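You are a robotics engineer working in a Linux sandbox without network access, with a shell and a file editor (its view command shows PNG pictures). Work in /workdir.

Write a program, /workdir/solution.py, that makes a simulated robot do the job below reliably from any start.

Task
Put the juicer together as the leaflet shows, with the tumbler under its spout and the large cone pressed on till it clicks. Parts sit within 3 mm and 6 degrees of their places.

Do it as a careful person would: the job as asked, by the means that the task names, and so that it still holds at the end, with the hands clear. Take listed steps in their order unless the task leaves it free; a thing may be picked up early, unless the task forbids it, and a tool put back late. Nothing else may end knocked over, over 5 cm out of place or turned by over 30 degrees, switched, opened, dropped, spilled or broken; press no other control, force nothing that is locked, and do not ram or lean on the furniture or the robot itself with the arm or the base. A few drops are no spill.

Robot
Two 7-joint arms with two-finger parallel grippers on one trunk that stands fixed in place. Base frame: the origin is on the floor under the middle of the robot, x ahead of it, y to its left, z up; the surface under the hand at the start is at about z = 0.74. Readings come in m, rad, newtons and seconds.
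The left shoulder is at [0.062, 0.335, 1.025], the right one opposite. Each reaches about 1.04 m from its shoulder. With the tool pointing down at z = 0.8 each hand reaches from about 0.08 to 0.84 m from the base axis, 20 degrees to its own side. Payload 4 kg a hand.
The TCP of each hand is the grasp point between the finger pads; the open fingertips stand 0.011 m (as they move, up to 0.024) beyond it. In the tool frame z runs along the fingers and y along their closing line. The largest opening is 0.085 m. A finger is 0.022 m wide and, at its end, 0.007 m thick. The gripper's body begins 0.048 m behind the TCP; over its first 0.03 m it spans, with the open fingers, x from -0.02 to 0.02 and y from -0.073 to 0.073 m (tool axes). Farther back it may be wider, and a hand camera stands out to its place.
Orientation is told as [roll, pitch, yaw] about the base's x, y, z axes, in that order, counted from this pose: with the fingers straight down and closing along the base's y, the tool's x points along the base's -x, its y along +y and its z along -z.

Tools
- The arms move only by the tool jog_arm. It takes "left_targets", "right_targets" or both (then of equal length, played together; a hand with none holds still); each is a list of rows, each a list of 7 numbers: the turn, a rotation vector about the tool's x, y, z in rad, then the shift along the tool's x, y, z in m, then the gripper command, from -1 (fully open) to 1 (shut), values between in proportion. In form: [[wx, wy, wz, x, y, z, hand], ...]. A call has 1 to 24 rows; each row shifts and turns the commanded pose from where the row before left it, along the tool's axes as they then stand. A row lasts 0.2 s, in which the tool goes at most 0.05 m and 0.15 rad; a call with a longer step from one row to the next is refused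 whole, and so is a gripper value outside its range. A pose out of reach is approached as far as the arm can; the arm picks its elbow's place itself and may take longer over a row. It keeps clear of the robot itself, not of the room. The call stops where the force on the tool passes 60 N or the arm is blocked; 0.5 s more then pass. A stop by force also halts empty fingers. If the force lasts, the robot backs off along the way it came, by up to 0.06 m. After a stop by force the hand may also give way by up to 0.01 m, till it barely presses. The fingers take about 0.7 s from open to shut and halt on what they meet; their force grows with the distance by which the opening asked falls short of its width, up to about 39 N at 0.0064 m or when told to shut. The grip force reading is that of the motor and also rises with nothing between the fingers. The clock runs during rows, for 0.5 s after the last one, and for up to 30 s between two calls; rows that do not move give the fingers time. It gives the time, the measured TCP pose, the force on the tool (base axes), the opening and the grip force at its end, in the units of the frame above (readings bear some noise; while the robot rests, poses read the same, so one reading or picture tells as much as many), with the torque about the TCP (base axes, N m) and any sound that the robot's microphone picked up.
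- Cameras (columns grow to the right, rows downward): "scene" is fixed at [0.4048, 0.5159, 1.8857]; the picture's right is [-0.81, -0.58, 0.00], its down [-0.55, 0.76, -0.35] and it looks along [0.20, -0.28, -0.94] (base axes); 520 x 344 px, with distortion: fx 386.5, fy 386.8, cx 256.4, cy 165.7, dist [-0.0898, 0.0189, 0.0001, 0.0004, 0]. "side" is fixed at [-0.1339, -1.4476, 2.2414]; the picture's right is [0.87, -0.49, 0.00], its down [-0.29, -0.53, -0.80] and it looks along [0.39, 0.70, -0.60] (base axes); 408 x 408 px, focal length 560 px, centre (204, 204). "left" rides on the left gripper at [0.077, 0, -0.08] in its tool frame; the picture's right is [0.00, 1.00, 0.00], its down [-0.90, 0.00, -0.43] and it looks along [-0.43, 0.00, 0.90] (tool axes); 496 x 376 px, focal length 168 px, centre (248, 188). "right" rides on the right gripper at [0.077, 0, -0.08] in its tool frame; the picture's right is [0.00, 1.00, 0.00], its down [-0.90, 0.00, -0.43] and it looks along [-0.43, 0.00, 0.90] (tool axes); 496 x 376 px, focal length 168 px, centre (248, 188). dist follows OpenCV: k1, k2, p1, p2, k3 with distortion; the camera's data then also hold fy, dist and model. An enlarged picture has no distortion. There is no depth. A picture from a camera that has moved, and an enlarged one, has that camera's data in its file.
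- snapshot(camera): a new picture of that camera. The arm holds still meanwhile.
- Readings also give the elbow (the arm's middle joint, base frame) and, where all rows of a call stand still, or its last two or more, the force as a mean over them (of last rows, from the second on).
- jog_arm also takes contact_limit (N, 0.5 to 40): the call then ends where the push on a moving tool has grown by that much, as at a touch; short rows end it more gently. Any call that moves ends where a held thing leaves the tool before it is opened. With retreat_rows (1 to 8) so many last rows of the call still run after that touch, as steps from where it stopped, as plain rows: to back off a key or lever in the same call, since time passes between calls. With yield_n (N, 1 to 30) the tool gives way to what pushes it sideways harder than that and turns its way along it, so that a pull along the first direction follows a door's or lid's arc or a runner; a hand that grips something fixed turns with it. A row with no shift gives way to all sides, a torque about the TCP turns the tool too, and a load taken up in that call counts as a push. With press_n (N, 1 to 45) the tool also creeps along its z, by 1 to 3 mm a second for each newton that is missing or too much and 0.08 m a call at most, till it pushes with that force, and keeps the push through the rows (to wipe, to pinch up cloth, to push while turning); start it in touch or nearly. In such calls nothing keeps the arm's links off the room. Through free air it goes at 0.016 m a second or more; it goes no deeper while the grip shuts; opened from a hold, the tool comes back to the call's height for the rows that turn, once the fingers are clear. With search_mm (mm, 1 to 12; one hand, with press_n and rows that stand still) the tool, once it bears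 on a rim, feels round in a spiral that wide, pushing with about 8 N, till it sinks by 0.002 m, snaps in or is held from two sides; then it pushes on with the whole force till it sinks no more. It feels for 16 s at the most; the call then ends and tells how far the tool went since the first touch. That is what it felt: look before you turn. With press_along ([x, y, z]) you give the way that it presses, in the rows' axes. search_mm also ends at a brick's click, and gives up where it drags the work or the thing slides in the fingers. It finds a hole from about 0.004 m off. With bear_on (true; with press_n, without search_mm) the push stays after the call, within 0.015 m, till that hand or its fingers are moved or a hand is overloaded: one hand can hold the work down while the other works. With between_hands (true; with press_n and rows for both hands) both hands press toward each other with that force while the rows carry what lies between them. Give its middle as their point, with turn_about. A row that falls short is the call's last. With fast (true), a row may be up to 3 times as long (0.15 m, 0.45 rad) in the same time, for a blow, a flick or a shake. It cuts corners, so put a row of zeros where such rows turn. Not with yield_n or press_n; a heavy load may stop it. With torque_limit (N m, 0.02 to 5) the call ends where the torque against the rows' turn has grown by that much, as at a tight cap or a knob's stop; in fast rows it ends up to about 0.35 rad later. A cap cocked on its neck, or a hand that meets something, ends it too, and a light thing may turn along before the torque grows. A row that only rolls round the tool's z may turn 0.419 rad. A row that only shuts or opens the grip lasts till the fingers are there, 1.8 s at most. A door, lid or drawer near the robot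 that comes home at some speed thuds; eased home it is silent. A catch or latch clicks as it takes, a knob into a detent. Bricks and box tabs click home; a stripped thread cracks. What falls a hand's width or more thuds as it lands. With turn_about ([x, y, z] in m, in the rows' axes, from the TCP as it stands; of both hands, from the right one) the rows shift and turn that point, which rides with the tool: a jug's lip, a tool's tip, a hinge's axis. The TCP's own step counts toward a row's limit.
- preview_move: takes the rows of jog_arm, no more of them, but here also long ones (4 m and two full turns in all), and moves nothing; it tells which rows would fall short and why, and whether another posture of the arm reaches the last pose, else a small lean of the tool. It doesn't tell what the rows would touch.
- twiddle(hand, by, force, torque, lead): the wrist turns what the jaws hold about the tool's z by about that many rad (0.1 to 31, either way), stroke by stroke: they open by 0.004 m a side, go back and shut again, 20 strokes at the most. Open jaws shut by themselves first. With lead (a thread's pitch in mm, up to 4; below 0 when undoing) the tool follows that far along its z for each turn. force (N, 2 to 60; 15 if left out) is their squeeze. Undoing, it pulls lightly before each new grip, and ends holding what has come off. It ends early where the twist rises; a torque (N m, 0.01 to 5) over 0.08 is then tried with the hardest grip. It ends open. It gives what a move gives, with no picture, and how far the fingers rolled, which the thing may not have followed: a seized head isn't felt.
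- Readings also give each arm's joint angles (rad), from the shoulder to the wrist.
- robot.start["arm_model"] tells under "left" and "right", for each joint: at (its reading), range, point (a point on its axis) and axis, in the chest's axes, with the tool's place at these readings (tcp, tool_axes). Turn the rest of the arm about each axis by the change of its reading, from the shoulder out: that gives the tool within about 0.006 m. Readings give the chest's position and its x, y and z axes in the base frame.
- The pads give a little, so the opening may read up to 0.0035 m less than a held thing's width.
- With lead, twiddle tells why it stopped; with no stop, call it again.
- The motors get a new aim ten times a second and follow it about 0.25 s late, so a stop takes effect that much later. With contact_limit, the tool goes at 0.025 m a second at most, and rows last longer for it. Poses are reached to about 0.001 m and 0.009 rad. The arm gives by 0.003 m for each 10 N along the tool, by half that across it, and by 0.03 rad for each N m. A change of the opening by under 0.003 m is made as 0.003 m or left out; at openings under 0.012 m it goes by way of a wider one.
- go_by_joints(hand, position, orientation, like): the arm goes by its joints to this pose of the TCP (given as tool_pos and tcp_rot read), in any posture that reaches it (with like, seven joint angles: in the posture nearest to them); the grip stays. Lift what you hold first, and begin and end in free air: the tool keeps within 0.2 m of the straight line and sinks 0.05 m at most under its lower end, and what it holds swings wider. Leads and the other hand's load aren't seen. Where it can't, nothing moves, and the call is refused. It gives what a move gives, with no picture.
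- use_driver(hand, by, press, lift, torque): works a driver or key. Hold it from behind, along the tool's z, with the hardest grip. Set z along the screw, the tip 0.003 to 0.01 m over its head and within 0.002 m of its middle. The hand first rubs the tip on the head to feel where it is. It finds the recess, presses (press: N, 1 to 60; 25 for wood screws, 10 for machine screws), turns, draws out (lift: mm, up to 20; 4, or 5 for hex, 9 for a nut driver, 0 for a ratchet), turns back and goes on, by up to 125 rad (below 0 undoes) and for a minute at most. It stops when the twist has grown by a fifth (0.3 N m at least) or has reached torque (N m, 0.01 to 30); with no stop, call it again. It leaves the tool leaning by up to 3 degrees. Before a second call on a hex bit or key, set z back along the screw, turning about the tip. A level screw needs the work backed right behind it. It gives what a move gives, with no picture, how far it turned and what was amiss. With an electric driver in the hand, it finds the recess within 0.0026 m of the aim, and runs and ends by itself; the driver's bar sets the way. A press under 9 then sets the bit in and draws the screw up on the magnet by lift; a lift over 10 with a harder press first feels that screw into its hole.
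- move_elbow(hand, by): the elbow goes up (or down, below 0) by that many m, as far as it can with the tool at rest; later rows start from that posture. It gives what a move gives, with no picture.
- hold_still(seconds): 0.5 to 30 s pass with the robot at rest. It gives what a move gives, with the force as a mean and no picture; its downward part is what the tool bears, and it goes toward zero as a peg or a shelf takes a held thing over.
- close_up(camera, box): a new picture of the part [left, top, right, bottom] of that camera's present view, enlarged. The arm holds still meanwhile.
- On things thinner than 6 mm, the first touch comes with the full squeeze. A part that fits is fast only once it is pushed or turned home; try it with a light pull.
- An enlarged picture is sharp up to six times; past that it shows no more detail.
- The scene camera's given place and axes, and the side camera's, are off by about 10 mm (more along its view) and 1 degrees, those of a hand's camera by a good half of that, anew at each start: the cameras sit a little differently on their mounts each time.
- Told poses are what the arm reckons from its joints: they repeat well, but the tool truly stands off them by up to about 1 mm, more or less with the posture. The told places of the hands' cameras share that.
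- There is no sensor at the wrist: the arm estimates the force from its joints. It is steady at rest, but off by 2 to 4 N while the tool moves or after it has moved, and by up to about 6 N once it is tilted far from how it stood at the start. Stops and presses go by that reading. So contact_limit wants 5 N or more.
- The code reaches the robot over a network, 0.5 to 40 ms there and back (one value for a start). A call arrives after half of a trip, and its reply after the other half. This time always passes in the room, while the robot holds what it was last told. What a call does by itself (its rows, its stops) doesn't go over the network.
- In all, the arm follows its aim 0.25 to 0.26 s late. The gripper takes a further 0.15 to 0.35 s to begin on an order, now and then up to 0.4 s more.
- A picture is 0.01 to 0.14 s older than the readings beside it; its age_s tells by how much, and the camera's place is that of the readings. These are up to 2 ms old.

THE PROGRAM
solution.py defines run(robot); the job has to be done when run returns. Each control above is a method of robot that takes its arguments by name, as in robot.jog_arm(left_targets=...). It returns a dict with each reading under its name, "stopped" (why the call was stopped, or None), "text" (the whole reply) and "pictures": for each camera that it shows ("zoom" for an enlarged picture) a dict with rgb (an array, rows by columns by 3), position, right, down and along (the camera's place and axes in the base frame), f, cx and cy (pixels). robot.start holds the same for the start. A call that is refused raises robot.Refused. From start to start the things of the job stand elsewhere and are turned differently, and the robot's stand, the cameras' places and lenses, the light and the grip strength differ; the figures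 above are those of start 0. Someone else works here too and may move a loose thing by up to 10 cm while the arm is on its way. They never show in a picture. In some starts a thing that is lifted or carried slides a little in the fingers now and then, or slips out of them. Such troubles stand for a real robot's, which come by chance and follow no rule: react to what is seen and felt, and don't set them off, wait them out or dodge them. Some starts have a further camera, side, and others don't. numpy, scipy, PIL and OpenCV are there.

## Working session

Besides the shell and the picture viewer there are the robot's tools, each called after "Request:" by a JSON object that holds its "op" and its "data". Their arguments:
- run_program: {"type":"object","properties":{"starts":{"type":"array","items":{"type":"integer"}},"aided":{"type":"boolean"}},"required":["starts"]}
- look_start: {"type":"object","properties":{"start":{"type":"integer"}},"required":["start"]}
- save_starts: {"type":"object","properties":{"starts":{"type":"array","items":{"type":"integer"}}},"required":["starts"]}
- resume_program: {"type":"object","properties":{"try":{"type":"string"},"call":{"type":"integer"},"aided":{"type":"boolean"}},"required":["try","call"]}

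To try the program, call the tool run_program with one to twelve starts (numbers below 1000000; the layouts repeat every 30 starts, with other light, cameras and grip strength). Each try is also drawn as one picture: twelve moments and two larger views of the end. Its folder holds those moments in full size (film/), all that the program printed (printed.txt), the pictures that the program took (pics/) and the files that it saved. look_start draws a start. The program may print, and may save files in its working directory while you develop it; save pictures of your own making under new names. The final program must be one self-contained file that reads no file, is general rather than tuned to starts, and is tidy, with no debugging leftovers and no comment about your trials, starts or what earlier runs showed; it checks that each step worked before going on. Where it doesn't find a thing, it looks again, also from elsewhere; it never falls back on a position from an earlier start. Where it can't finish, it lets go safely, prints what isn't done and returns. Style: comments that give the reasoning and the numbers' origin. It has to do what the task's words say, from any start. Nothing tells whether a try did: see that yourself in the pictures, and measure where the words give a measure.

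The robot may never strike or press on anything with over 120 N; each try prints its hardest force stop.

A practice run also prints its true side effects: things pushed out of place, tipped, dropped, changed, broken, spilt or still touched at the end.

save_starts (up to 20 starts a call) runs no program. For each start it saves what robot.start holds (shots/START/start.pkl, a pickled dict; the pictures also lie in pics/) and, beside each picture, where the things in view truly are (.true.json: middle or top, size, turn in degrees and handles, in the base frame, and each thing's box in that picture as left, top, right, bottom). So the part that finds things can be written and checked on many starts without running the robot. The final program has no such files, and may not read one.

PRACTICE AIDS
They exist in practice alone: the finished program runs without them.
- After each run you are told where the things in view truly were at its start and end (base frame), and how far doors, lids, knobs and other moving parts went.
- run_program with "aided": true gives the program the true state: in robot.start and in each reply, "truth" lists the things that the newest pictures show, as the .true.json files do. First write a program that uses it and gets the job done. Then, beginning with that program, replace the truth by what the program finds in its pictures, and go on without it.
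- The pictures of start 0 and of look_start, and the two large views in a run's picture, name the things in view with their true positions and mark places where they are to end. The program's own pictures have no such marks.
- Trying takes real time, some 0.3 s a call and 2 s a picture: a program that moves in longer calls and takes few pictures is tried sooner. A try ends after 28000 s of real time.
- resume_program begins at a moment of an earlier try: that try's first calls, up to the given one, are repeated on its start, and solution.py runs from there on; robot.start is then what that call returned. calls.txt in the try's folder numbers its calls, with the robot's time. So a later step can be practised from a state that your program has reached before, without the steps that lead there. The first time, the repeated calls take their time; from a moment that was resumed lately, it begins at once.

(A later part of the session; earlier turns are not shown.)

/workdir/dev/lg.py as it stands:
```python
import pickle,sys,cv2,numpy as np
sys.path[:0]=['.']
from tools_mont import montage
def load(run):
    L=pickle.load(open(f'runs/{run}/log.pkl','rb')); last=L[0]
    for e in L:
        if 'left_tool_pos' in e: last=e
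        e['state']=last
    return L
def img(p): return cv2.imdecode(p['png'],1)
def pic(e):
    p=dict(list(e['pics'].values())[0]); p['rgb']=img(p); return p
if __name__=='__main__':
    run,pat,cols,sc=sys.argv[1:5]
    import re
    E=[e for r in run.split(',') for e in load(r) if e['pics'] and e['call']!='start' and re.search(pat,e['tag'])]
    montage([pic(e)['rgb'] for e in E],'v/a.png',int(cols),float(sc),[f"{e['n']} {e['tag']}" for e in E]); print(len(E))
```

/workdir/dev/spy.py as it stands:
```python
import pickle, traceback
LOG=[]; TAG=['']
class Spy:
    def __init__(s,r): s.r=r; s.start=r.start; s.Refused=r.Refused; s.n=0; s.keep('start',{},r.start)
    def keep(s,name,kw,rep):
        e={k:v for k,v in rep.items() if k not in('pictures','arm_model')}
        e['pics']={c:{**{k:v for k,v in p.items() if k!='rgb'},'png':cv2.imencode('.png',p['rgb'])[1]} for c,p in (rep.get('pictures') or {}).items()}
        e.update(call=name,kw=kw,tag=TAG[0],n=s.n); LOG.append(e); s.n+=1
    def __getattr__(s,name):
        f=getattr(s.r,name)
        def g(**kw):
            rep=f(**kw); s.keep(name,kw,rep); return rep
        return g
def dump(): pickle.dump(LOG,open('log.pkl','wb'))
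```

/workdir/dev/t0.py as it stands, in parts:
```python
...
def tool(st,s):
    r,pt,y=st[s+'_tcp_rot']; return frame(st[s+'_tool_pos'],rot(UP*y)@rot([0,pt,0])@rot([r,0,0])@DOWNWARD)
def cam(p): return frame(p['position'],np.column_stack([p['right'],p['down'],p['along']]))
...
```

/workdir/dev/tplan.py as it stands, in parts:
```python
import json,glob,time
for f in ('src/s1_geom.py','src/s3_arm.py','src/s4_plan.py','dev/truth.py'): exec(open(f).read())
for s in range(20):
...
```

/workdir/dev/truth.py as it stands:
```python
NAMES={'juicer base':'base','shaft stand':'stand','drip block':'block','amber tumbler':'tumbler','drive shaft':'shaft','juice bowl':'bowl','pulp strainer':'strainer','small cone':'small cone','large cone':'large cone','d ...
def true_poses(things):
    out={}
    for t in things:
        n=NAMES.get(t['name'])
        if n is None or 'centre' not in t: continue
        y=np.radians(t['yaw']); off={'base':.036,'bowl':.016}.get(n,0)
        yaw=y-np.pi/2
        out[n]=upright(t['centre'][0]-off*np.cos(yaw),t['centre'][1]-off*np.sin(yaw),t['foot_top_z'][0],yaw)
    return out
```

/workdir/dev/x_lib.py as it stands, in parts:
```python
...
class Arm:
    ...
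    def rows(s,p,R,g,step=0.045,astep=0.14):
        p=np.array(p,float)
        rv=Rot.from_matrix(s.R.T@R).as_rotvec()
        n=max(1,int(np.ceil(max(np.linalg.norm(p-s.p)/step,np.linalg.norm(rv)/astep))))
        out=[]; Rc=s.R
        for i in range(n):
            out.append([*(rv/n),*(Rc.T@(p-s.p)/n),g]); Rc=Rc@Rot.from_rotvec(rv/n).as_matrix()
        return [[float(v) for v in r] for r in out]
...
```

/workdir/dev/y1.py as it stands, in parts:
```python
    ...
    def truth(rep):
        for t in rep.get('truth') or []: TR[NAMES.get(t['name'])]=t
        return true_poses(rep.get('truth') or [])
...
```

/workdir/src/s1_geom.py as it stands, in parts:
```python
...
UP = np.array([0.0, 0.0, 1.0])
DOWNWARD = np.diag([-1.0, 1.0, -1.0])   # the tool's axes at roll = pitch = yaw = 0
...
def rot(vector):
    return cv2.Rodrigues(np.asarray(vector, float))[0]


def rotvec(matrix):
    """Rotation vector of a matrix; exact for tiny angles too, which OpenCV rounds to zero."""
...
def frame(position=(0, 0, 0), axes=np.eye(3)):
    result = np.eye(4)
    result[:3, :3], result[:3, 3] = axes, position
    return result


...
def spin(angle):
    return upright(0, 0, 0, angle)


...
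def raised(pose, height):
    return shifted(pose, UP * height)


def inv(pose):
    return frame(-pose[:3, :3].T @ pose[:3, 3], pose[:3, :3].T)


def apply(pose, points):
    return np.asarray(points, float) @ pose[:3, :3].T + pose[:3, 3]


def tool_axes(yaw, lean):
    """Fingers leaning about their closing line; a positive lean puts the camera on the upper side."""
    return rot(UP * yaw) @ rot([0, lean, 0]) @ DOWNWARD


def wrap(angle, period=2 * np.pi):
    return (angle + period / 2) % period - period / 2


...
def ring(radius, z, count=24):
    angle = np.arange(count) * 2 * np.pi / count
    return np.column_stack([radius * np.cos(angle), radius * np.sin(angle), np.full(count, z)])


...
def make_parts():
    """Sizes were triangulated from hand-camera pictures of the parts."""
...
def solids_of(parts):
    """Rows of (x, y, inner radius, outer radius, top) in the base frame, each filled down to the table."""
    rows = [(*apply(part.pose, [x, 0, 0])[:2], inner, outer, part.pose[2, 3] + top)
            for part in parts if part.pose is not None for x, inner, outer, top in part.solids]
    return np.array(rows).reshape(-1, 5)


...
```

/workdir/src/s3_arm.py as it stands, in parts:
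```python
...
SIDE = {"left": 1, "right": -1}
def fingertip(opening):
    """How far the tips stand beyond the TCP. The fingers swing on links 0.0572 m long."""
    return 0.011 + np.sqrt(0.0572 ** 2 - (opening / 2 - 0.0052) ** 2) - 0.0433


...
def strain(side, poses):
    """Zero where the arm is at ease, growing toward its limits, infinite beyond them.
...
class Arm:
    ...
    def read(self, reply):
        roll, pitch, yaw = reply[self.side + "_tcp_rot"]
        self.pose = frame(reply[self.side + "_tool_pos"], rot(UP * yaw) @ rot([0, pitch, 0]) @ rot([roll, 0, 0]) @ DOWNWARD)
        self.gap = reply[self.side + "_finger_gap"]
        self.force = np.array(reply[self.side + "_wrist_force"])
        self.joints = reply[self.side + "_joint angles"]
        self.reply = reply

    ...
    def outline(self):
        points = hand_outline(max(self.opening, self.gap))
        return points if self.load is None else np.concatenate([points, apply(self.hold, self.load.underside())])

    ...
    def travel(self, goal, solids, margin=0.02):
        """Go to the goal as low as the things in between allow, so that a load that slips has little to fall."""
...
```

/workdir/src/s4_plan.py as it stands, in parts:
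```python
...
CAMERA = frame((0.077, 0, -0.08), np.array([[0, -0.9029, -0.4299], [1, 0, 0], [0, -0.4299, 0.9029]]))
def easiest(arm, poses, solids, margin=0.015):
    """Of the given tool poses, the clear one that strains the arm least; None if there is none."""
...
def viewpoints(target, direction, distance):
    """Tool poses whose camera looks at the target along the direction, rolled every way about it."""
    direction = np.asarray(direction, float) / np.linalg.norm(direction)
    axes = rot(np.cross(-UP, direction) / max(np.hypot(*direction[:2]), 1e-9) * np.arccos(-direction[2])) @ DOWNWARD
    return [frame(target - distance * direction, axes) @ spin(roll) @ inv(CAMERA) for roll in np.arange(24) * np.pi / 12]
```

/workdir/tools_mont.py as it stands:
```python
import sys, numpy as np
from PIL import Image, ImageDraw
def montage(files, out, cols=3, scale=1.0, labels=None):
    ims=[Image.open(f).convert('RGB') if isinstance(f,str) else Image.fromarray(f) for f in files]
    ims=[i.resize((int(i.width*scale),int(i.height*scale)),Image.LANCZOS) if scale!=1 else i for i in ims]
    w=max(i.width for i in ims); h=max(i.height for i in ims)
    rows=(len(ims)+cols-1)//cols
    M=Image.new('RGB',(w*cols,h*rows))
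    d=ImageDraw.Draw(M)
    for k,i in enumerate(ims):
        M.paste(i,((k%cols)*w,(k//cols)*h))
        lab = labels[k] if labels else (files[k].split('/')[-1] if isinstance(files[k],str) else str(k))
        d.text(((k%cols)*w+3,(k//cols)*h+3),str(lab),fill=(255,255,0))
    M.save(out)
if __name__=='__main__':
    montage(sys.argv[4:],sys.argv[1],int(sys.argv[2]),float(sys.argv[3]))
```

View /workdir/v/a.png

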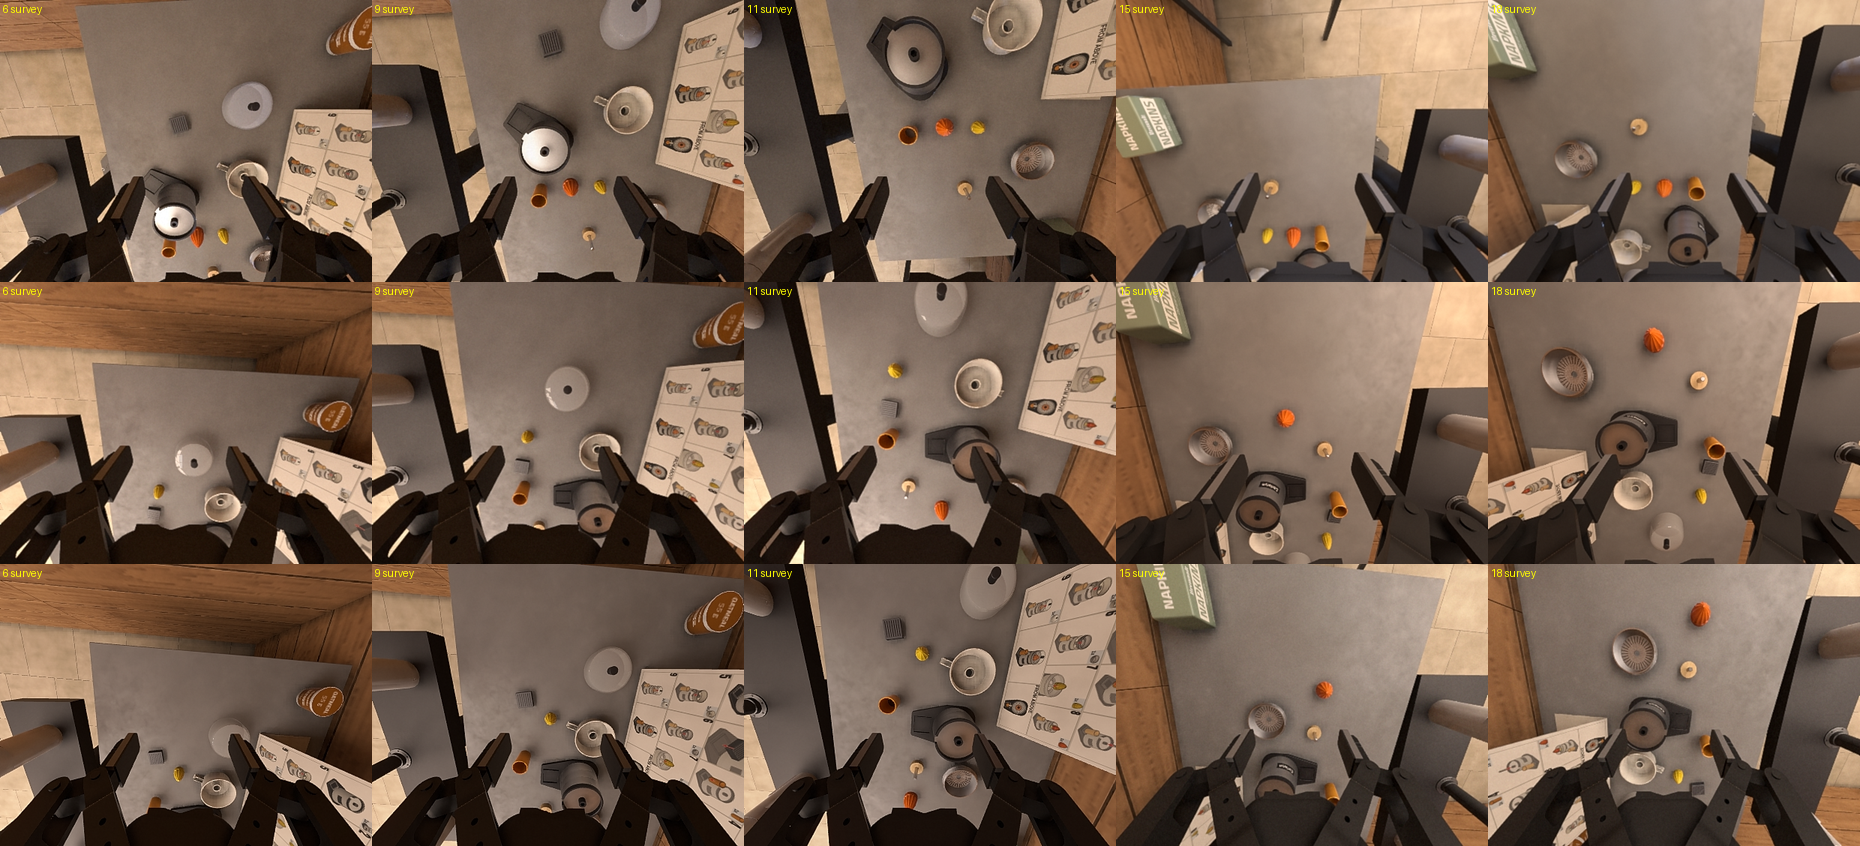

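```bash
cd /workdir; cat > src/s2_shapes.py <<'E'


# ---------------------------------------------------------------- what the parts look like

class Shape:
    """A profile turned about the z axis, with some straight marks on it. All are given in mm.

    The profile runs from the bottom's middle round the outside to the top's middle. Each of its points is
    (radius, height, crease); a crease shows as an edge from anywhere, other edges only in outline.
    """

    def __init__(self, profile=(), marks=(), sides=48, turn=0.0):
        profile = np.reshape(profile, (-1, 3)).astype(float)
        self.profile = profile[:, :2] / 1000
        edges = [(np.divide(a, 1000), np.divide(b, 1000), UP, UP, 1) for line in marks for a, b in zip(line, line[1:])]
        corners = [apply(spin(turn), ring(r / np.cos(np.pi / sides), z, sides)) for r, z in self.profile]
        normals = [apply(spin(turn + np.pi / sides), ring(dz, -dr, sides)) / np.hypot(dr, dz)
                   for dr, dz in np.diff(self.profile, axis=0)]
        for i, normal in enumerate(normals):
            edges += [(corners[i][k - 1], corners[i][k], normals[i - 1][k - 1], normal[k - 1], profile[i, 2])
                      for k in range(sides if i else 0)]
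            edges += [(corners[i][k], corners[i + 1][k], normal[k - 1], normal[k], sides < 8 and abs(normal[k, 2]) < 0.9)
                      for k in range(sides)]
        samples = []
        for a, b, *faces in edges:
            count = int(np.linalg.norm(b - a) / 0.003) + 1 if len(profile) else 12
            samples += [(a + (b - a) * (i + 0.5) / count, (b - a) / count, *faces) for i in range(count)]
        self.points, self.steps, self.left, self.right, crease = map(np.array, zip(*samples))
        self.crease = crease > 0

    def edges(self, eye):
        """Points that show as edges from the eye, the step to the next one, and points just off the surface."""
        line = eye - self.points
        left, right = (self.left * line).sum(1) > 0, (self.right * line).sum(1) > 0
        shown = (left != right) | (self.crease & left) | (len(self.profile) == 0)
        return self.points[shown], self.steps[shown], self.points[shown] + 0.0004 * (self.left + self.right)[shown]

    def hides(self, points, eye):
        """Whether the line from each point to the eye meets one of the profile's cones."""
        (r, z), (dr, dz) = self.profile[:-1].T, np.diff(self.profile, axis=0).T
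        start, line = points[:, None], (eye - points)[:, None]
        u, v = r * dz + dr * (start[..., 2] - z), dr * line[..., 2]
        a = dz ** 2 * (line[..., :2] ** 2).sum(-1) - v ** 2 + 1e-30
        b = dz ** 2 * (start[..., :2] * line[..., :2]).sum(-1) - u * v
        c = dz ** 2 * (start[..., :2] ** 2).sum(-1) - u ** 2
        t = (np.array([-1, 1])[:, None, None] * np.sqrt(np.maximum(b * b - a * c, 0)) - b) / a
        hit = start + np.clip(t, 0, 1)[..., None] * line
        out, up = np.hypot(hit[..., 0], hit[..., 1]) - r, hit[..., 2] - z
        share = np.clip((out * dr + up * dz) / (dr ** 2 + dz ** 2), 0, 1)
        return ((np.hypot(out - share * dr, up - share * dz) < 1e-5) & (t > 0)).any(axis=(0, 2))


def mirrored(*lines):
    return [[(x, side * y, z) for x, y, z in line] for line in lines for side in (1, -1)]


def turned(line, count):
    return [apply(spin(2 * np.pi * i / count), line) for i in range(count)]


SHAPES = {
    "base": Shape([(0, 12, 0), (72, 12, 0), (65, 105, 0), (65, 116, 1), (60, 116, 1), (60, 105, 1), (12, 105, 0), (12, 120, 1),
                   (0, 120, 0)],
                  mirrored([(150, 0, 12), (150, 40, 12)], [(140, 47, 12), (40, 72, 12)], [(60, 11, 116), (64, 11, 116)])),
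    "stand": Shape([(0, 0, 0), (26, 0, 0), (26, 18, 1), (7.6, 18, 1), (7.6, 4, 0), (0, 4, 0)]),
    "block": Shape([(0, 0, 0), (27, 0, 0), (27, 16, 0), (0, 16, 0)],
                   [[(x - 1.2, -22, 16), (x + 1.2, -22, 16), (x + 1.2, 22, 16), (x - 1.2, 22, 16), (x - 1.2, -22, 16)]
                    for x in np.linspace(-20, 20, 7)], sides=4, turn=np.pi / 4),
    "tumbler": Shape([(0, 0, 0), (23, 0, 0), (27, 68, 1), (23.8, 68, 1), (20, 5, 1), (0, 5, 0)]),
    "shaft": Shape([(0, 0, 0), (5, 0, 1), (6, 1, 1), (6, 65, 1), (5, 66, 1), (0, 66, 0)], sides=6),
    "bowl": Shape([(13.1, 0, 0), (58, 0, 0), (59, 14, 0), (68, 48, 1), (64.7, 48, 1), (54, 6, 1), (16.5, 6, 0), (16.5, 22, 1),
                   (13.1, 22, 1), (13.1, 0, 0)], mirrored([(62, 10, 12), (100, 10, 8)])),
    "strainer": Shape([(8.8, 0, 0), (50, 0, 0), (60, 22, 0), (69, 22, 0), (69, 24, 1), (63.5, 24, 0), (63.5, 40, 1), (60.7, 40, 1),
                       (50, 2, 1), (8.8, 2, 1), (8.8, 0, 0)]),
    "small cone": Shape([(0, 0, 0), (21, 0, 0), (21, 10, 0), (18, 22, 0), (12, 37, 0), (3, 48, 0), (0, 48, 0)]),
    "large cone": Shape([(0, 0, 0), (29, 0, 0), (29, 12, 0), (25, 29, 0), (16, 48, 0), (3, 62, 0), (0, 62, 0)]),
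    "cover": Shape([(0, 0, 0), (68, 0, 0), (68, 20, 0), (58, 50, 0), (10.8, 56, 0), (12, 80, 1), (0, 80, 0)]),
}

# The open fingers' pads, the ribs on their sides and the front of the palm, in the tool frame.
FINGERS = Shape(marks=mirrored(
    [(-10.92, 42.62, -24.4), (-10.92, 42.62, 5)], [(-5.9, 42.62, 11), (5.9, 42.62, 11)],
    [(10.92, 44.21, -24.4), (10.92, 44.21, 6)], [(10.92, 49.3, -24.4), (10.92, 49.3, -1)],
    [(9.56, 43.6, 9.64), (9.56, 48.5, 9.64)], [(10.92, 45, -26.44), (10.92, 48.5, -26.44)],
    [(9.52, 9, -48.25), (9.52, 14.5, -48.25)], [(9.52, 1.5, -49.99), (9.52, 7, -48.51)],
    [(9.52, 15.53, -49), (9.52, 15.53, -51.2)]))
E
cat > src/s2_view.py <<'E'


# ---------------------------------------------------------------- fitting shapes to pictures

class View:
    """A hand-camera picture, the place it was taken from, and how much of it the hand leaves free."""

    def __init__(self, picture, tool, mount, gap=None):
        self.tool, self.camera = tool, tool @ mount
        self.focal, self.centre = picture["f"], np.array([picture["cx"], picture["cy"]]) - 0.5
        # The square root evens out the grain between dark and bright areas.
        self.image = cv2.GaussianBlur(16 * np.sqrt(picture["rgb"].astype(np.float32) + 4), (0, 0), 0.8)
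        self.free = np.zeros(self.image.shape[:2], np.float32)
        self.free[2:-2, 2:-2] = 1
        for corners in hand_blocks(gap) if gap is not None else ():
            cv2.fillConvexPoly(self.free, cv2.convexHull(self.project(apply(tool, corners)).round().astype(np.int32)), 0)
        # Edge directions as doubled angles, so that dark-on-light and light-on-dark count alike.
        dx, dy = cv2.Sobel(self.image, cv2.CV_32F, 1, 0) / 8, cv2.Sobel(self.image, cv2.CV_32F, 0, 1) / 8
        power = (dx * dx + dy * dy).mean(2)
        self.grain = 0.7 + 2 * np.sqrt(np.median(power))
        scale = self.free / (power + self.grain ** 2)
        self.field = np.dstack([(dx * dx - dy * dy).mean(2) * scale, (2 * dx * dy).mean(2) * scale, self.free])
        self.blurred = {0: self.field}

    def project(self, points):
        local = (points - self.camera[:3, 3]) @ self.camera[:3, :3]
        return self.centre + self.focal * local[..., :2] / np.maximum(local[..., 2:], 0.002)

    def pixel(self, point):
        """Size of a pixel at the point, in m."""
        return max((point - self.camera[:3, 3]) @ self.camera[:3, 2], 0.02) / self.focal

    def edges(self, body, pose, others=(), most=300):
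        """Evenly spread points on the edges of the body that show here, and their normals in the picture.

        A body is a list of (shape, its pose in the body's frame); `others` are (shape, pose) that may hide it.
        """
        placed = [(shape, pose @ offset) for shape, offset in body]
        found = []
        for shape, where in placed:
            points, steps, lifted = shape.edges(apply(inv(where), self.camera[:3, 3]))
            found.append([apply(where, points), apply(where, points + steps), apply(where, lifted)])
        points, ends, lifted = np.concatenate(found, axis=1)
        along = self.project(ends) - self.project(points)
        length = np.minimum(np.linalg.norm(along, axis=1), 30)
        chosen = np.flatnonzero(np.diff(np.cumsum(length) // max(2.5, length.sum() / most), prepend=0))
        for shape, where in placed + list(others):
            if len(shape.profile):
                chosen = chosen[~shape.hides(apply(inv(where), lifted[chosen]), apply(inv(where), self.camera[:3, 3]))]
        return points[chosen], along[chosen, ::-1] * [1, -1] / np.linalg.norm(along[chosen], axis=1, keepdims=True)

    def agreement(self, points, normals, shifts, blur=0):
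        """For each shift of the edges: their summed agreement with the picture's, and how many are in sight."""
        if blur not in self.blurred:
            self.blurred[blur] = cv2.GaussianBlur(self.field, (0, 0), blur)
        cosine, sine, free = sample(self.blurred[blur], self.project(points + shifts[:, None])).transpose(2, 0, 1)
        x, y = normals.T
        return np.array([cosine @ (x * x - y * y) + sine @ (2 * x * y), free.sum(1)])

    def match(self, points, normals, reach):
        """The picture's edge within `reach` pixels across each point, and how far to trust it."""
        pixels, steps = self.project(points), np.arange(-reach - 1, reach + 1.1, 0.5)
        across = pixels[:, None] + steps[:, None] * normals[:, None]
        along = normals[:, None, ::-1] * [1, -1]
        profile = sum(sample(self.image, across + k * along, cv2.INTER_CUBIC) for k in (-1.5, 0, 1.5)) / 3
        slope = np.sqrt(((profile[:, 2:] - profile[:, :-2]) ** 2).mean(2))
        before, middle, after = slope[:, :-2], slope[:, 1:-1], slope[:, 2:]
        trust = ((middle >= before) & (middle > after)) * middle ** 2 / (middle ** 2 + self.grain ** 2)
        trust *= sample(self.free, across[:, 2:-2]) > 0.99
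        offset = steps[2:-2] + 0.25 * (before - after) / np.minimum(before - 2 * middle + after, -1e-6)
        best = np.arange(len(points)), (trust * middle ** 0.3 * np.exp(-(steps[2:-2] / reach) ** 2)).argmax(1)
        return pixels + np.clip(offset[best], -reach, reach)[:, None] * normals, trust[best]


def sample(image, pixels, method=cv2.INTER_LINEAR):
    if not pixels.size:
        return np.zeros(pixels.shape[:-1] + image.shape[2:])
    return cv2.remap(image, np.clip(pixels, -9, 9999).astype(np.float32), None, method)


def hand_blocks(gap):
    """Corners of convex blocks that cover the fingers, links and palm, in the tool frame."""
    half, tip = gap / 2, fingertip(gap)
    sections = [(tip + 0.0005, 0.012, half - 0.0005, half + 0.008), (tip - 0.025, 0.012, half - 0.0005, half + 0.0095),
                (tip - 0.027, 0.015, half - 0.0005, half + 0.016), (tip - 0.038, 0.020, half - 0.002, half + 0.020),
                (tip - 0.052, 0.020, 0.7 * half - 0.004, half + 0.033), (-0.075, 0.021, 0.0, max(half + 0.03, 0.06))]
    blocks = [[(i * x, side * y, z) for z, x, *ys in pair for y in ys for i in (-1, 1)]
              for pair in zip(sections, sections[1:]) for side in (-1, 1)]
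    return np.array(blocks + [[(i * x, j * y, z) for z, x, y in ((-0.047, 0.012, 0.018), (-0.075, 0.04, 0.04))
                               for i in (-1, 1) for j in (-1, 1)]])


def grid(spans, steps):
    """All combinations of even steps from -span to span, as rows."""
    counts = np.round(np.divide(spans, steps)).astype(int)
    axes = [np.arange(-count, count + 1) * span / max(count, 1) for span, count in zip(spans, counts)]
    return np.stack(np.meshgrid(*axes), -1).reshape(-1, len(spans))


def support(views, body, pose, others=(), shifts=np.zeros((1, 3)), step=0.0):
    """Share of the body's edges that the pictures bear out, for each shift. A body out of sight has none."""
    total = sum(view.agreement(*view.edges(body, pose, others, 150 if step else 300), shifts,
                               round(0.5 * step / view.pixel(pose[:3, 3]))) for view in views)
    return total[0] / (total[1] + 8)


def displaced(pose, pivot, change):
    return pivot @ frame(change[:3], rot(change[3:])) @ inv(pivot) @ pose


def refine(views, body, pose, pivot, spans, change, others, reach):
    """Least squares on the edges' distances, with the spans as a soft limit on the change."""
    free = np.flatnonzero(spans)
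    change = np.array(change, float)
    for share in (1, 0.6, 0.3, 0, 0):
        current, sights = displaced(pose, pivot, change), []
        for view in views:
            points, normals = view.edges(body, current, others)
            pixels = max(2, round(share * reach / view.pixel(current[:3, 3])))
            sights.append((view, apply(inv(current), points), normals, pixels, *view.match(points, normals, pixels)))

        def misses(trial):
            where = displaced(pose, pivot, trial)
            return np.concatenate([((view.project(apply(where, points)) - found) * normals).sum(1)
                                   for view, points, normals, _, found, _ in sights])

        trust = np.concatenate([sight[5] for sight in sights])
        scale = np.concatenate([np.full(len(sight[5]), 0.4 * sight[3]) for sight in sights])
        for _ in range(3):
            miss = misses(change)
            slopes = np.column_stack([(misses(change + 1e-5 * np.eye(6)[i]) - miss) / 1e-5 * spans[i] for i in free])
            # Neighbouring points err alike, so each counts as little.
            weighted = slopes.T * (0.3 * trust / (1 + (miss / scale) ** 2))
            change[free] -= spans[free] * np.linalg.solve(weighted @ slopes + np.eye(len(free)),
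                                                          weighted @ miss + change[free] / spans[free])
    return displaced(pose, pivot, change)


def locate(views, body, pose, spans, others=(), pivot=None, size=0.05):
    """The body's best pose near the given one, and its support.

    `spans` says how far to look: three shifts and three turns, in the axes of `pivot` (the pose itself if None).
    A coarse sweep comes first; `size` is the lever at which a turn counts as a shift.
    """
    pivot, spans = pose if pivot is None else pivot, np.array(spans, float)
    step = 1.5 * min(view.pixel(pose[:3, 3]) for view in views)
    while True:
        shifts, turns = grid(spans[:3], step), grid(spans[3:], step / size)
        if len(turns) <= 130 and len(shifts) <= 8000 and len(shifts) * len(turns) <= 30000:
            break
        step *= 1.2
    scores = np.array([support(views, body, displaced(pose, pivot, [0, 0, 0, *turn]), others, shifts @ pivot[:3, :3].T, step)
                       for turn in turns])
    results = []
    for _ in range(3):
        i, j = np.unravel_index(scores.argmax(), scores.shape)
        fitted = refine(views, body, pose, pivot, spans, [*shifts[j], *turns[i]], others, 1.5 * step)
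        results.append((fitted, support(views, body, fitted, others)[0]))
        near = np.linalg.norm(turns - turns[i], axis=1)[:, None] * size + np.linalg.norm(shifts - shifts[j], axis=1)
        scores[near < 2.5 * step] = -1
    return max(results, key=lambda result: result[1])
E
cat > dev/env.py <<'E'
import sys,time,glob,re,os; sys.path[:0]=['dev','.']
for _f in ('s1_geom','s2_shapes','s2_view','s3_arm','s4_plan'): exec(compile(open(f'src/{_f}.py').read(),_f,'exec'))
exec(open('dev/truth.py').read())
from lg import load,pic,pickle,montage
np.set_printoptions(precision=2,suppress=True,linewidth=190)
def toolpose(st,s):
    r,pt,y=st[s+'_tcp_rot']; return frame(st[s+'_tool_pos'],rot(UP*y)@rot([0,pt,0])@rot([r,0,0])@DOWNWARD)
MOUNTS=pickle.load(open('dev/mounts.pkl','rb')) if os.path.exists('dev/mounts.pkl') else {}
def mkview(run,e,mask=True,mount=None):
    s=e['kw']['camera']; p=pic(e)
    v=View(p,toolpose(e['state'],s),MOUNTS.get((run,s),CAMERA) if mount is None else mount,e['state'][s+'_finger_gap'] if mask else None)
    v.rgb=p['rgb']; v.e=e; v.run=run; v.side=s; return v
def shots(run,pat): return [e for e in load(run) if e['pics'] and e['call']!='start' and re.search(pat,e['tag'])]
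def one(n): return [(SHAPES[n],np.eye(4))]
def draw(v,items,k=2,others=(),gamma=1,mask=True,crop=None):
    im=cv2.resize((255*(v.rgb/255.)**gamma).astype(np.uint8),None,fx=k,fy=k,interpolation=cv2.INTER_CUBIC)
    if mask:
        for c in cv2.findContours(cv2.resize(v.free,None,fx=k,fy=k).round().astype(np.uint8),cv2.RETR_LIST,cv2.CHAIN_APPROX_NONE)[0]: cv2.drawContours(im,[c],0,(0,128,255),1)
    U=[]
    for body,pose in items:
        for u in v.project(v.edges(body,pose,others,400)[0]):
            U.append(u*k)
            if np.all(np.abs(u)<5000): cv2.circle(im,(int(round((u[0]+.5)*k-.5)),int(round((u[1]+.5)*k-.5))),1,(0,255,0),-1)
    if crop:
        c=(np.min(U,0)+np.max(U,0))/2; h=max(np.ptp(U,axis=0))/2*1.2
        im=cv2.warpAffine(im,np.array([[crop/2/h,0,crop/2-c[0]*crop/2/h],[0,crop/2/h,crop/2-c[1]*crop/2/h]]),(crop,crop),flags=cv2.INTER_AREA)
    return im
def dpose(a,b):
    q=inv(a)@b; return np.r_[q[:3,3]*1e3,np.degrees(rotvec(q[:3,:3]))]
RUNS=sorted(os.path.basename(r) for r in glob.glob('runs/00[789]_*'))
E
cat > dev/cal.py <<'E'
exec(open('dev/env.py').read())
ims=[];lab=[]
for run in RUNS:
    E=shots(run,'^fingers')
    for s in SIDE:
        t=time.time(); V=[mkview(run,e,False,CAMERA) for e in E if e['kw']['camera']==s]
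        o=[]
        for v in V:
            T,sc=locate([v],[(FINGERS,np.eye(4))],v.tool,[.018,.018,.018,.03,.03,.03],pivot=v.tool@frame((0,0,-.02)),size=.03)
            o.append((sc,inv(T)@v.camera))
        sc,M=max(o,key=lambda q:q[0]); MOUNTS[run,s]=M
        print(run,s,[round(q[0],2) for q in o],dpose(CAMERA,M),dpose(o[0][1],o[-1][1]),round(time.time()-t,1))
pickle.dump(MOUNTS,open('dev/mounts.pkl','wb'))
E
python dev/cal.py
```

```text
007_start2 left [np.float64(0.9)] [ 0.55  1.52 -0.97  0.74  0.26 -0.  ] [0. 0. 0. 0. 0. 0.] 0.2
007_start2 right [np.float64(0.91)] [ 5.    6.2  -3.89 -0.17  0.13 -0.17] [0. 0. 0. 0. 0. 0.] 0.1
007_start4 left [np.float64(0.9)] [ 1.3  -1.91 -8.21  0.47  0.82  0.1 ] [0. 0. 0. 0. 0. 0.] 0.2
007_start4 right [np.float64(0.92)] [-1.34  0.35 -9.31  0.62  0.55  0.51] [0. 0. 0. 0. 0. 0.] 0.2
007_start5 left [np.float64(0.89)] [ 0.22  4.82  8.24 -0.22  0.41  0.06] [0. 0. 0. 0. 0. 0.] 0.2
007_start5 right [np.float64(0.92)] [-2.89  0.96 -1.29  0.28  0.04  0.17] [0. 0. 0. 0. 0. 0.] 0.1
008_start0 left [np.float64(0.9), np.float64(0.84)] [-7.61 -6.61  5.77  0.03  0.49  0.05] [ 0.04 -0.1   0.05 -0.09 -0.04 -0.  ] 0.2
008_start0 right [np.float64(0.92), np.float64(0.88)] [-4.42 -4.71  3.62 -0.15 -0.32 -0.04] [-0.13 -0.09  0.01 -0.07  0.04 -0.04] 0.2
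008_start10 left [np.float64(0.93), np.float64(0.92)] [-2.84  4.23  0.84  0.81  0.17  0.31] [ 0.08  0.1  -0.    0.07 -0.02  0.06] 0.2
008_start10 right [np.float64(0.94), np.float64(0.93)] [ 4.67 -3.02 -1.23 -0.18 -0.47  0.16] [ 0.01  0.1  -0.04  0.07  0.    0.02] 0.2
008_start3 left [np.float64(0.9), np.float64(0.91)] [-3.56 -2.79  6.32  0.46  0.05 -0.46] [-0.04  0.04  0.    0.02  0.01  0.01] 0.2
008_start3 right [np.float64(0.92), np.float64(0.89)] [ 0.52  2.84 -2.07  0.45  0.41  0.22] [ 0.08 -0.1  -0.03 -0.05 -0.06  0.02] 0.2
008_start6 left [np.float64(0.93), np.float64(0.87)] [ 4.34 -1.95  9.93  0.74 -0.01  0.5 ] [-0.05  0.01 -0.01  0.    0.03  0.01] 0.2
008_start6 right [np.float64(0.93), np.float64(0.87)] [ 4.13 -4.94  0.11  0.01 -0.54 -0.01] [ 0.02  0.06 -0.05  0.04  0.01  0.02] 0.2
008_start8 left [np.float64(0.93), np.float64(0.93)] [-0.63  5.43  7.84  0.12 -0.63 -0.3 ] [ 0.   -0.01 -0.   -0.    0.    0.01] 0.2
008_start8 right [np.float64(0.93), np.float64(0.93)] [ 2.53  5.22  3.55 -0.32  0.37 -0.17] [ 0.01  0.03 -0.01  0.03  0.01  0.01] 0.2
008_start9 left [np.float64(0.92), np.float64(0.91)] [-4.88 -1.52 -4.87  0.24  0.14  0.18] [ 0.15  0.09 -0.02  0.06 -0.06  0.06] 0.2
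008_start9 right [np.float64(0.91), np.float64(0.91)] [ 0.96  4.57  1.68  1.19 -0.26 -0.02] [-0.05  0.02 -0.    0.01  0.01 -0.03] 0.2
009_start0 left [np.float64(0.89), np.float64(0.92)] [-7.63 -6.58  5.76  0.05  0.49  0.08] [-0.05  0.03 -0.02  0.03  0.02  0.01] 0.2
009_start0 right [np.float64(0.88)] [-4.48 -4.51  3.47 -0.01 -0.29 -0.03] [0. 0. 0. 0. 0. 0.] 0.1
009_start1 left [np.float64(0.89), np.float64(0.91)] [ 6.71  2.    2.09 -0.4  -0.35 -0.25] [ 0.12  0.    0.02  0.   -0.06  0.02] 0.2
009_start1 right [np.float64(0.91)] [ 2.36 -0.22 13.09  0.29  0.11  1.04] [0. 0. 0. 0. 0. 0.] 0.1
009_start11 left [np.float64(0.85), np.float64(0.89)] [ 3.94  2.68 12.68  0.72  0.51  0.05] [-0.05  0.23 -0.03  0.16 -0.01 -0.04] 0.2
009_start11 right [np.float64(0.87)] [-0.68  0.72  5.02 -0.2   0.16 -0.15] [0. 0. 0. 0. 0. 0.] 0.1
009_start12 left [np.float64(0.9), np.float64(0.9)] [2.05 1.4  4.84 0.37 0.59 0.19] [-0.05 -0.03 -0.01 -0.01  0.03 -0.01] 0.2
009_start12 right [np.float64(0.89)] [-1.12  7.64 -2.12  0.3  -0.66  0.09] [0. 0. 0. 0. 0. 0.] 0.1
009_start13 left [np.float64(0.91), np.float64(0.9)] [ 3.   -2.35 -4.08  0.43 -0.56 -0.35] [ 0.   -0.02  0.03 -0.02  0.   -0.01] 0.2
009_start13 right [np.float64(0.9)] [  5.16  -1.61 -13.42  -0.13   0.07  -0.37] [0. 0. 0. 0. 0. 0.] 0.1
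009_start14 left [np.float64(0.9), np.float64(0.91)] [-3.93  2.08  4.35  0.45 -0.21  0.24] [-0.04 -0.08  0.02 -0.05  0.    0.01] 0.2
009_start14 right [np.float64(0.87)] [10.18  2.59 -5.05  0.17  0.1  -0.49] [0. 0. 0. 0. 0. 0.] 0.1
009_start17 left [np.float64(0.89), np.float64(0.88)] [0.43 0.6  7.19 0.02 0.18 0.36] [ 0.03 -0.22  0.05 -0.16 -0.01  0.03] 0.2
009_start17 right [np.float64(0.88)] [-6.7   3.68 -0.78  0.02 -0.17 -0.4 ] [0. 0. 0. 0. 0. 0.] 0.1
009_start2 left [np.float64(0.89), np.float64(0.91)] [ 0.54  1.62 -0.99  0.83  0.3   0.01] [-0.01  0.02  0.01  0.01 -0.01  0.  ] 0.2
009_start2 right [np.float64(0.82)] [ 5.25  6.52 -3.95  0.01 -0.01 -0.17] [0. 0. 0. 0. 0. 0.] 0.1
009_start4 left [np.float64(0.87), np.float64(0.87)] [ 1.27 -2.19 -8.15  0.31  0.86  0.1 ] [-0.04 -0.12  0.05 -0.08  0.01  0.02] 0.2
009_start4 right [np.float64(0.84)] [-1.15  0.57 -9.4   0.74  0.43  0.51] [0. 0. 0. 0. 0. 0.] 0.1
009_start5 left [np.float64(0.9), np.float64(0.9)] [ 0.22  4.69  8.31 -0.31  0.48  0.11] [ 0.03 -0.18  0.05 -0.15  0.01  0.05] 0.2
009_start5 right [np.float64(0.84)] [-2.96  1.27 -1.44  0.49  0.02  0.1 ] [0. 0. 0. 0. 0. 0.] 0.1
009_start7 left [np.float64(0.89), np.float64(0.89)] [ 2.89 -2.27 -8.32  0.66  0.56  0.29] [ 0.07  0.07  0.02  0.04 -0.04  0.02] 0.2
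009_start7 right [np.float64(0.85)] [ 0.27 -5.   -8.7   0.86 -0.44 -0.43] [0. 0. 0. 0. 0. 0.] 0.1
009_start9 left [np.float64(0.89), np.float64(0.91)] [-4.94 -1.66 -4.84  0.15  0.21  0.22] [-0.02 -0.08  0.03 -0.05  0.02  0.01] 0.2
009_start9 right [np.float64(0.85)] [ 1.13  4.79  1.52  1.3  -0.36 -0.03] [0. 0. 0. 0. 0. 0.] 0.1
```

```bash
cd /workdir; cat >> dev/env.py <<'E'
def truths(e):
    T=true_poses(e.get('truth') or []); tilt={NAMES.get(t['name']):t.get('tilt',0) for t in e.get('truth') or []}
    return T,tilt
def oth(T,n): return [(SHAPES[m],p) for m,p in T.items() if m!=n]
E
cat > dev/o1.py <<'E'
exec(open('dev/env.py').read())
runs,pat,n,cols,crop=sys.argv[1:6]; ims=[];lab=[]
for run in runs.split(','):
    for e in shots(run,pat):
        T,tl=truths(e); m=n if n!='-' else re.sub('^(pre|held|hover|after|seated) ','',e['tag'])
        if m not in T: continue
        v=mkview(run,e)
        P,sc=locate([v],one(m),T[m],[.004,.004,.0005,0,0,.05],oth(T,m))
        ims.append(draw(v,[(one(m),P)],3,oth(T,m),.7,crop=int(crop))); lab.append(f'{e["tag"]} {sc:.2f} {dpose(T[m],P)[[0,1,2,5]]}')
montage(ims,'v/a.png',int(cols),1,lab)
E
python dev/o1.py 008_start10 '^pre ' - 3 600
```

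```text
(no output)
```

View /workdir/v/a.png

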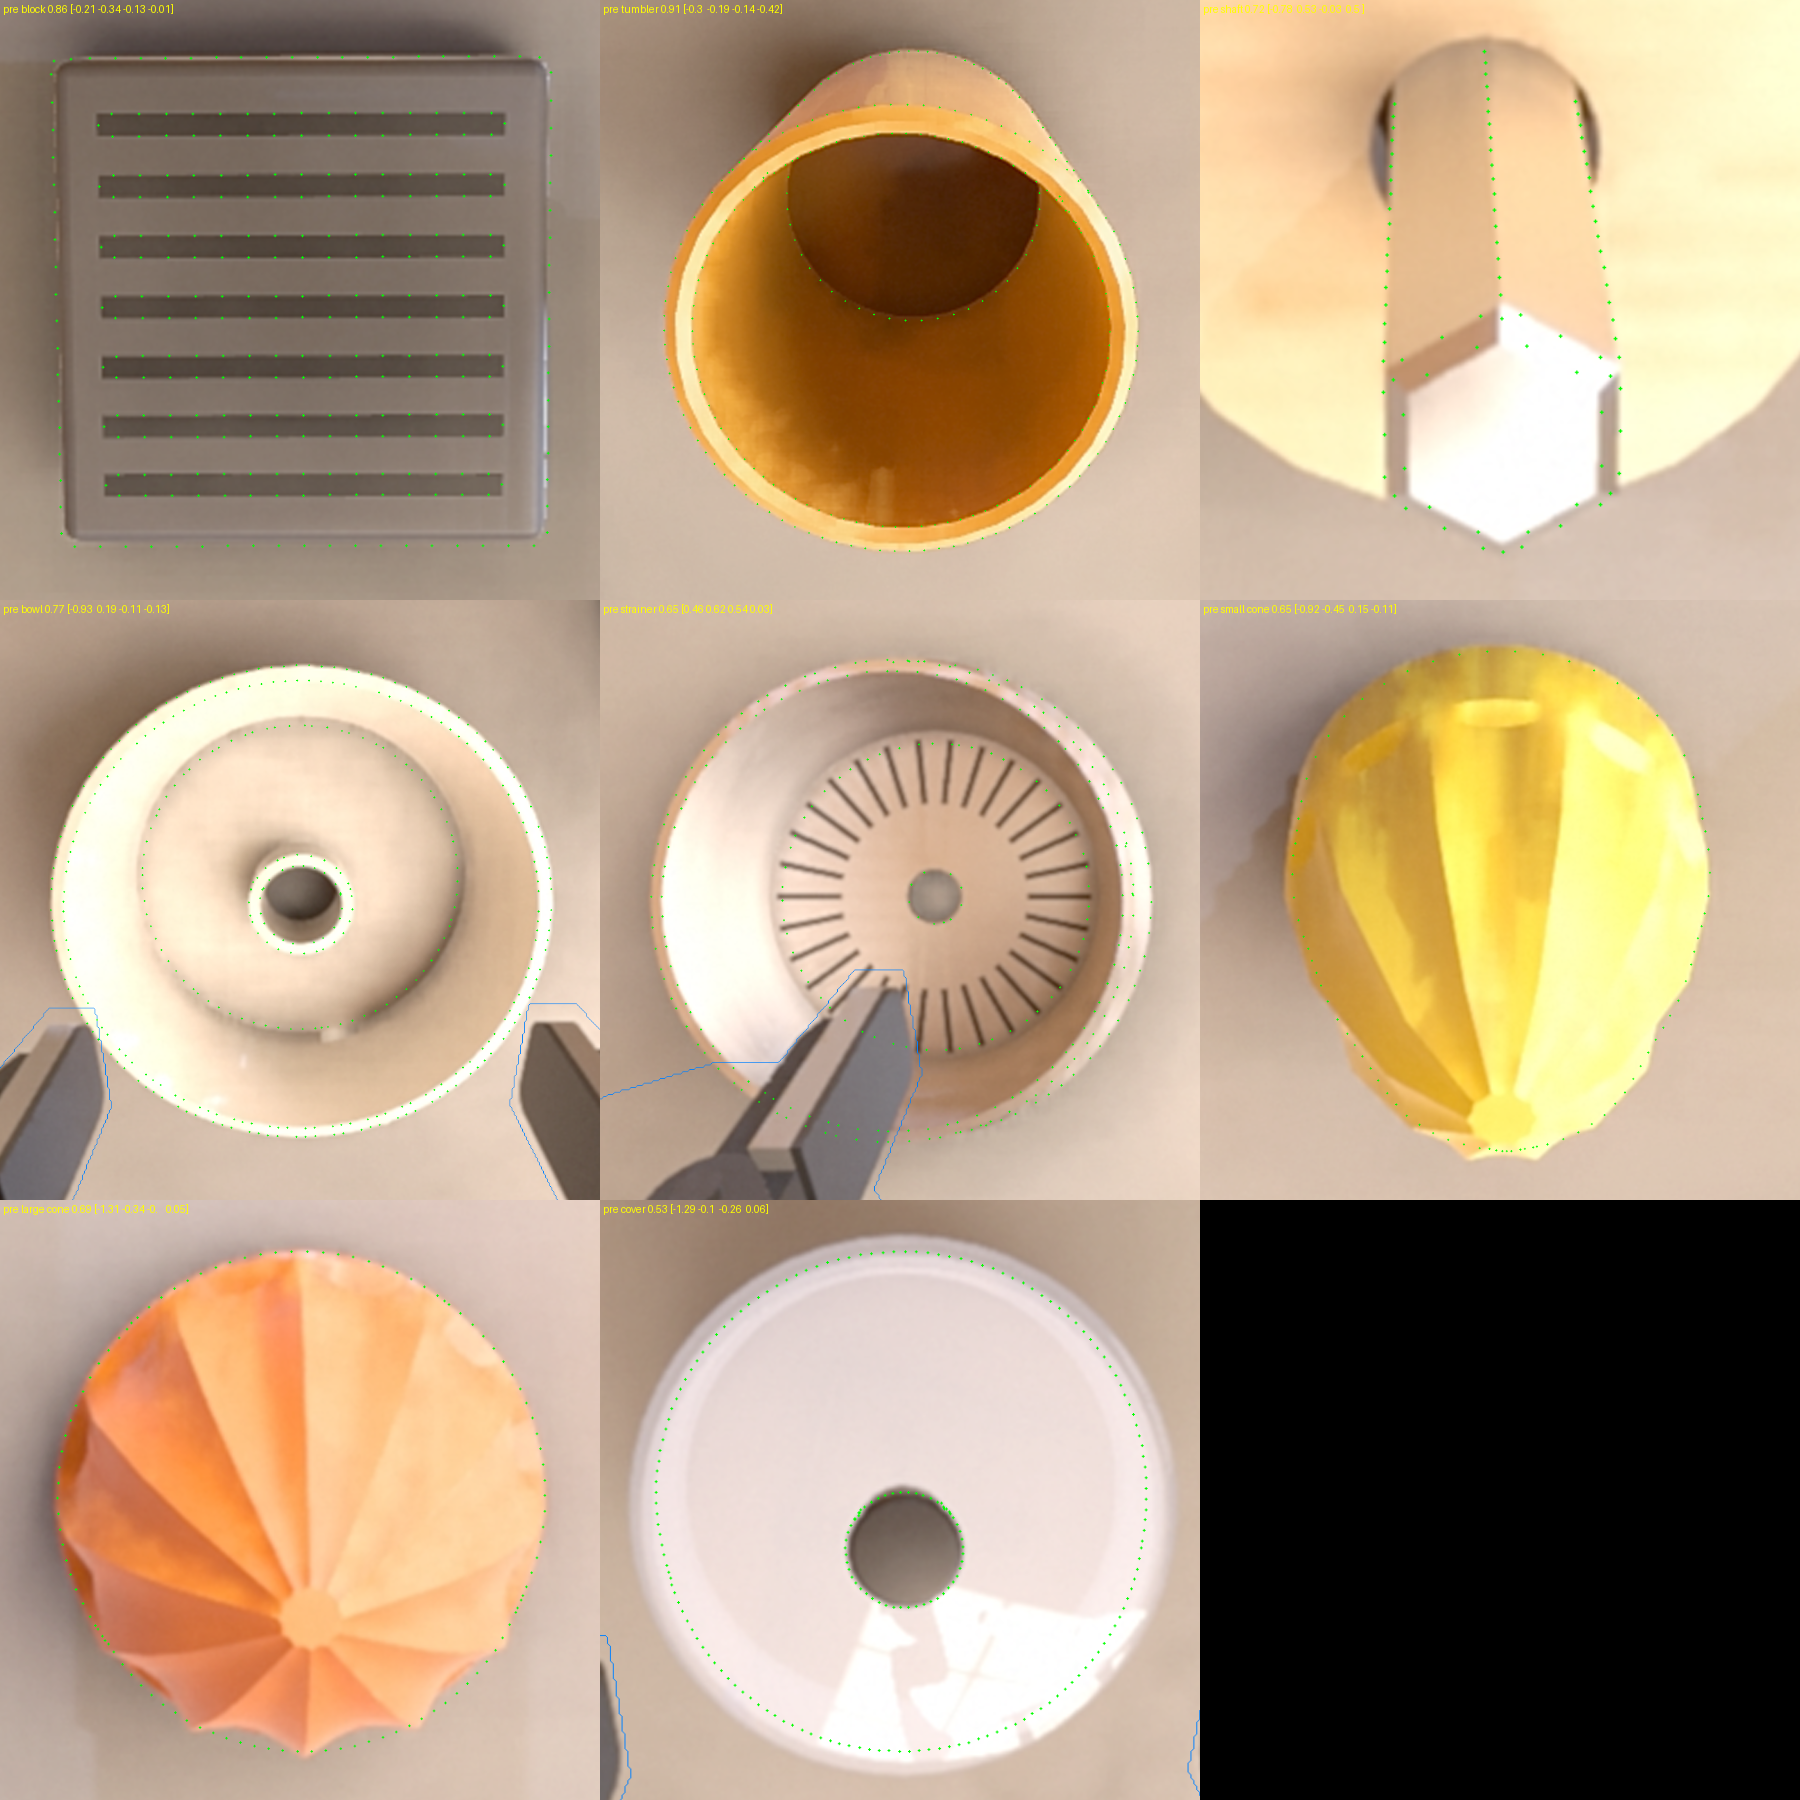

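```bash
cd /workdir; cat > dev/y3.py <<'E'
def run(robot):
    robot=Spy(robot)
    try: job(robot)
    except Exception: traceback.print_exc()
    dump()
def job(robot):
    A={s:Arm(robot,s) for s in SIDE}; P=make_parts()
    def sol(): return np.vstack([solids_of(P.values()),[[.98,y,0,.14,1.0] for y in (.1,.2,.3,.4,.5,.6)],[[.95,-.5,0,.15,.9]]])
    def park(a):
        g=SIDE[a.side]; a.travel(frame((.48,.50*g,1.08),tool_axes(np.pi+.37*g,0)),solids_of(P.values()),.04)
        if a.joints[1]<0.1 or abs(a.joints[2])>.9:
            a.read(robot.go_by_joints(hand=a.side,position=[.48,.5*g,1.08],orientation=[0,0,float(wrap(np.pi+.37*g))],like=[-.37,.4,0,1.3,0,1.45,0])); a.aim=a.pose
    def shot(a,tag,pt,rad):
        TAG[0]=tag
        d=apply(inv(a.pose@a.mount),pt); u,v=248+168.5*d[:2]/d[2]; h=np.clip(168.5*rad/d[2],31,188); w=h*248/188
        u=np.clip(u,w,496-w); v=np.clip(v,h,376-h)
        r=robot.close_up(camera=a.side,box=[int(u-w),int(v-h),int(u+w),int(v+h)]); TAG[0]=''
        for n,p in true_poses(r.get('truth') or []).items(): P[n].pose=p
    for a in A.values(): park(a)
    for a in A.values():
        g=SIDE[a.side]; F=[]
        for i,y in enumerate((.45,.25,.05)):
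            a.travel(frame((.56,y*g+.03,1.08),tool_axes(-g*np.pi/2,.2)),np.zeros((0,5)))
            TAG[0]='survey'; r=robot.snapshot(camera=a.side)
            for n,p in true_poses(r.get('truth') or []).items(): P[n].pose=p
            TAG[0]='fingers'; F.append(View(robot.close_up(camera=a.side,box=[110,170,386,376])['pictures']['zoom'],np.eye(4),CAMERA))
        T,sc=locate(F,[(FINGERS,np.eye(4))],np.eye(4),[.02,.02,.02,.03,.03,.03],pivot=frame((0,0,-.02)),size=.03); a.mount=inv(T)@CAMERA
        park(a)
    for a in A.values():
        g=SIDE[a.side]
        for n,p in P.items():
            if n=='stand' or (p.pose[1,3]-.05)*g<(-.15 if n=='base' else 0): continue
            c=apply(p.pose,[.03*(n=='base'),0,p.height/2]); k=0
            for el in (20,35,55,80):
                got=0
                for az in np.radians([0,90,-90,45,-45,135,-135,180])[np.roll(np.arange(8),-2*(el==35))]:
                    e=np.radians(el); d=[np.cos(az)*np.cos(e),np.sin(az)*np.cos(e),-np.sin(e)]
                    vp=easiest(a,viewpoints(c,d,.25 if n=='base' else .19),sol(),.03)
                    if vp is None or strain(a.side,vp)>.7: continue
                    try: a.travel(raised(vp,0),sol(),.04)
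                    except Trouble as x: print(n,el,x); continue
                    shot(a,f'shape {n}',c,{'base':.125,'bowl':.1}.get(n,max(p.radius,p.height/2)*1.4)); got+=1
                    if got>=(3 if n in('base','bowl') else 1): break
        park(a)
E
cat src/s1_geom.py src/s2_shapes.py src/s2_view.py src/s3_arm.py src/s4_plan.py dev/truth.py dev/spy.py dev/y3.py > solution.py
```

```text
(no output)
```

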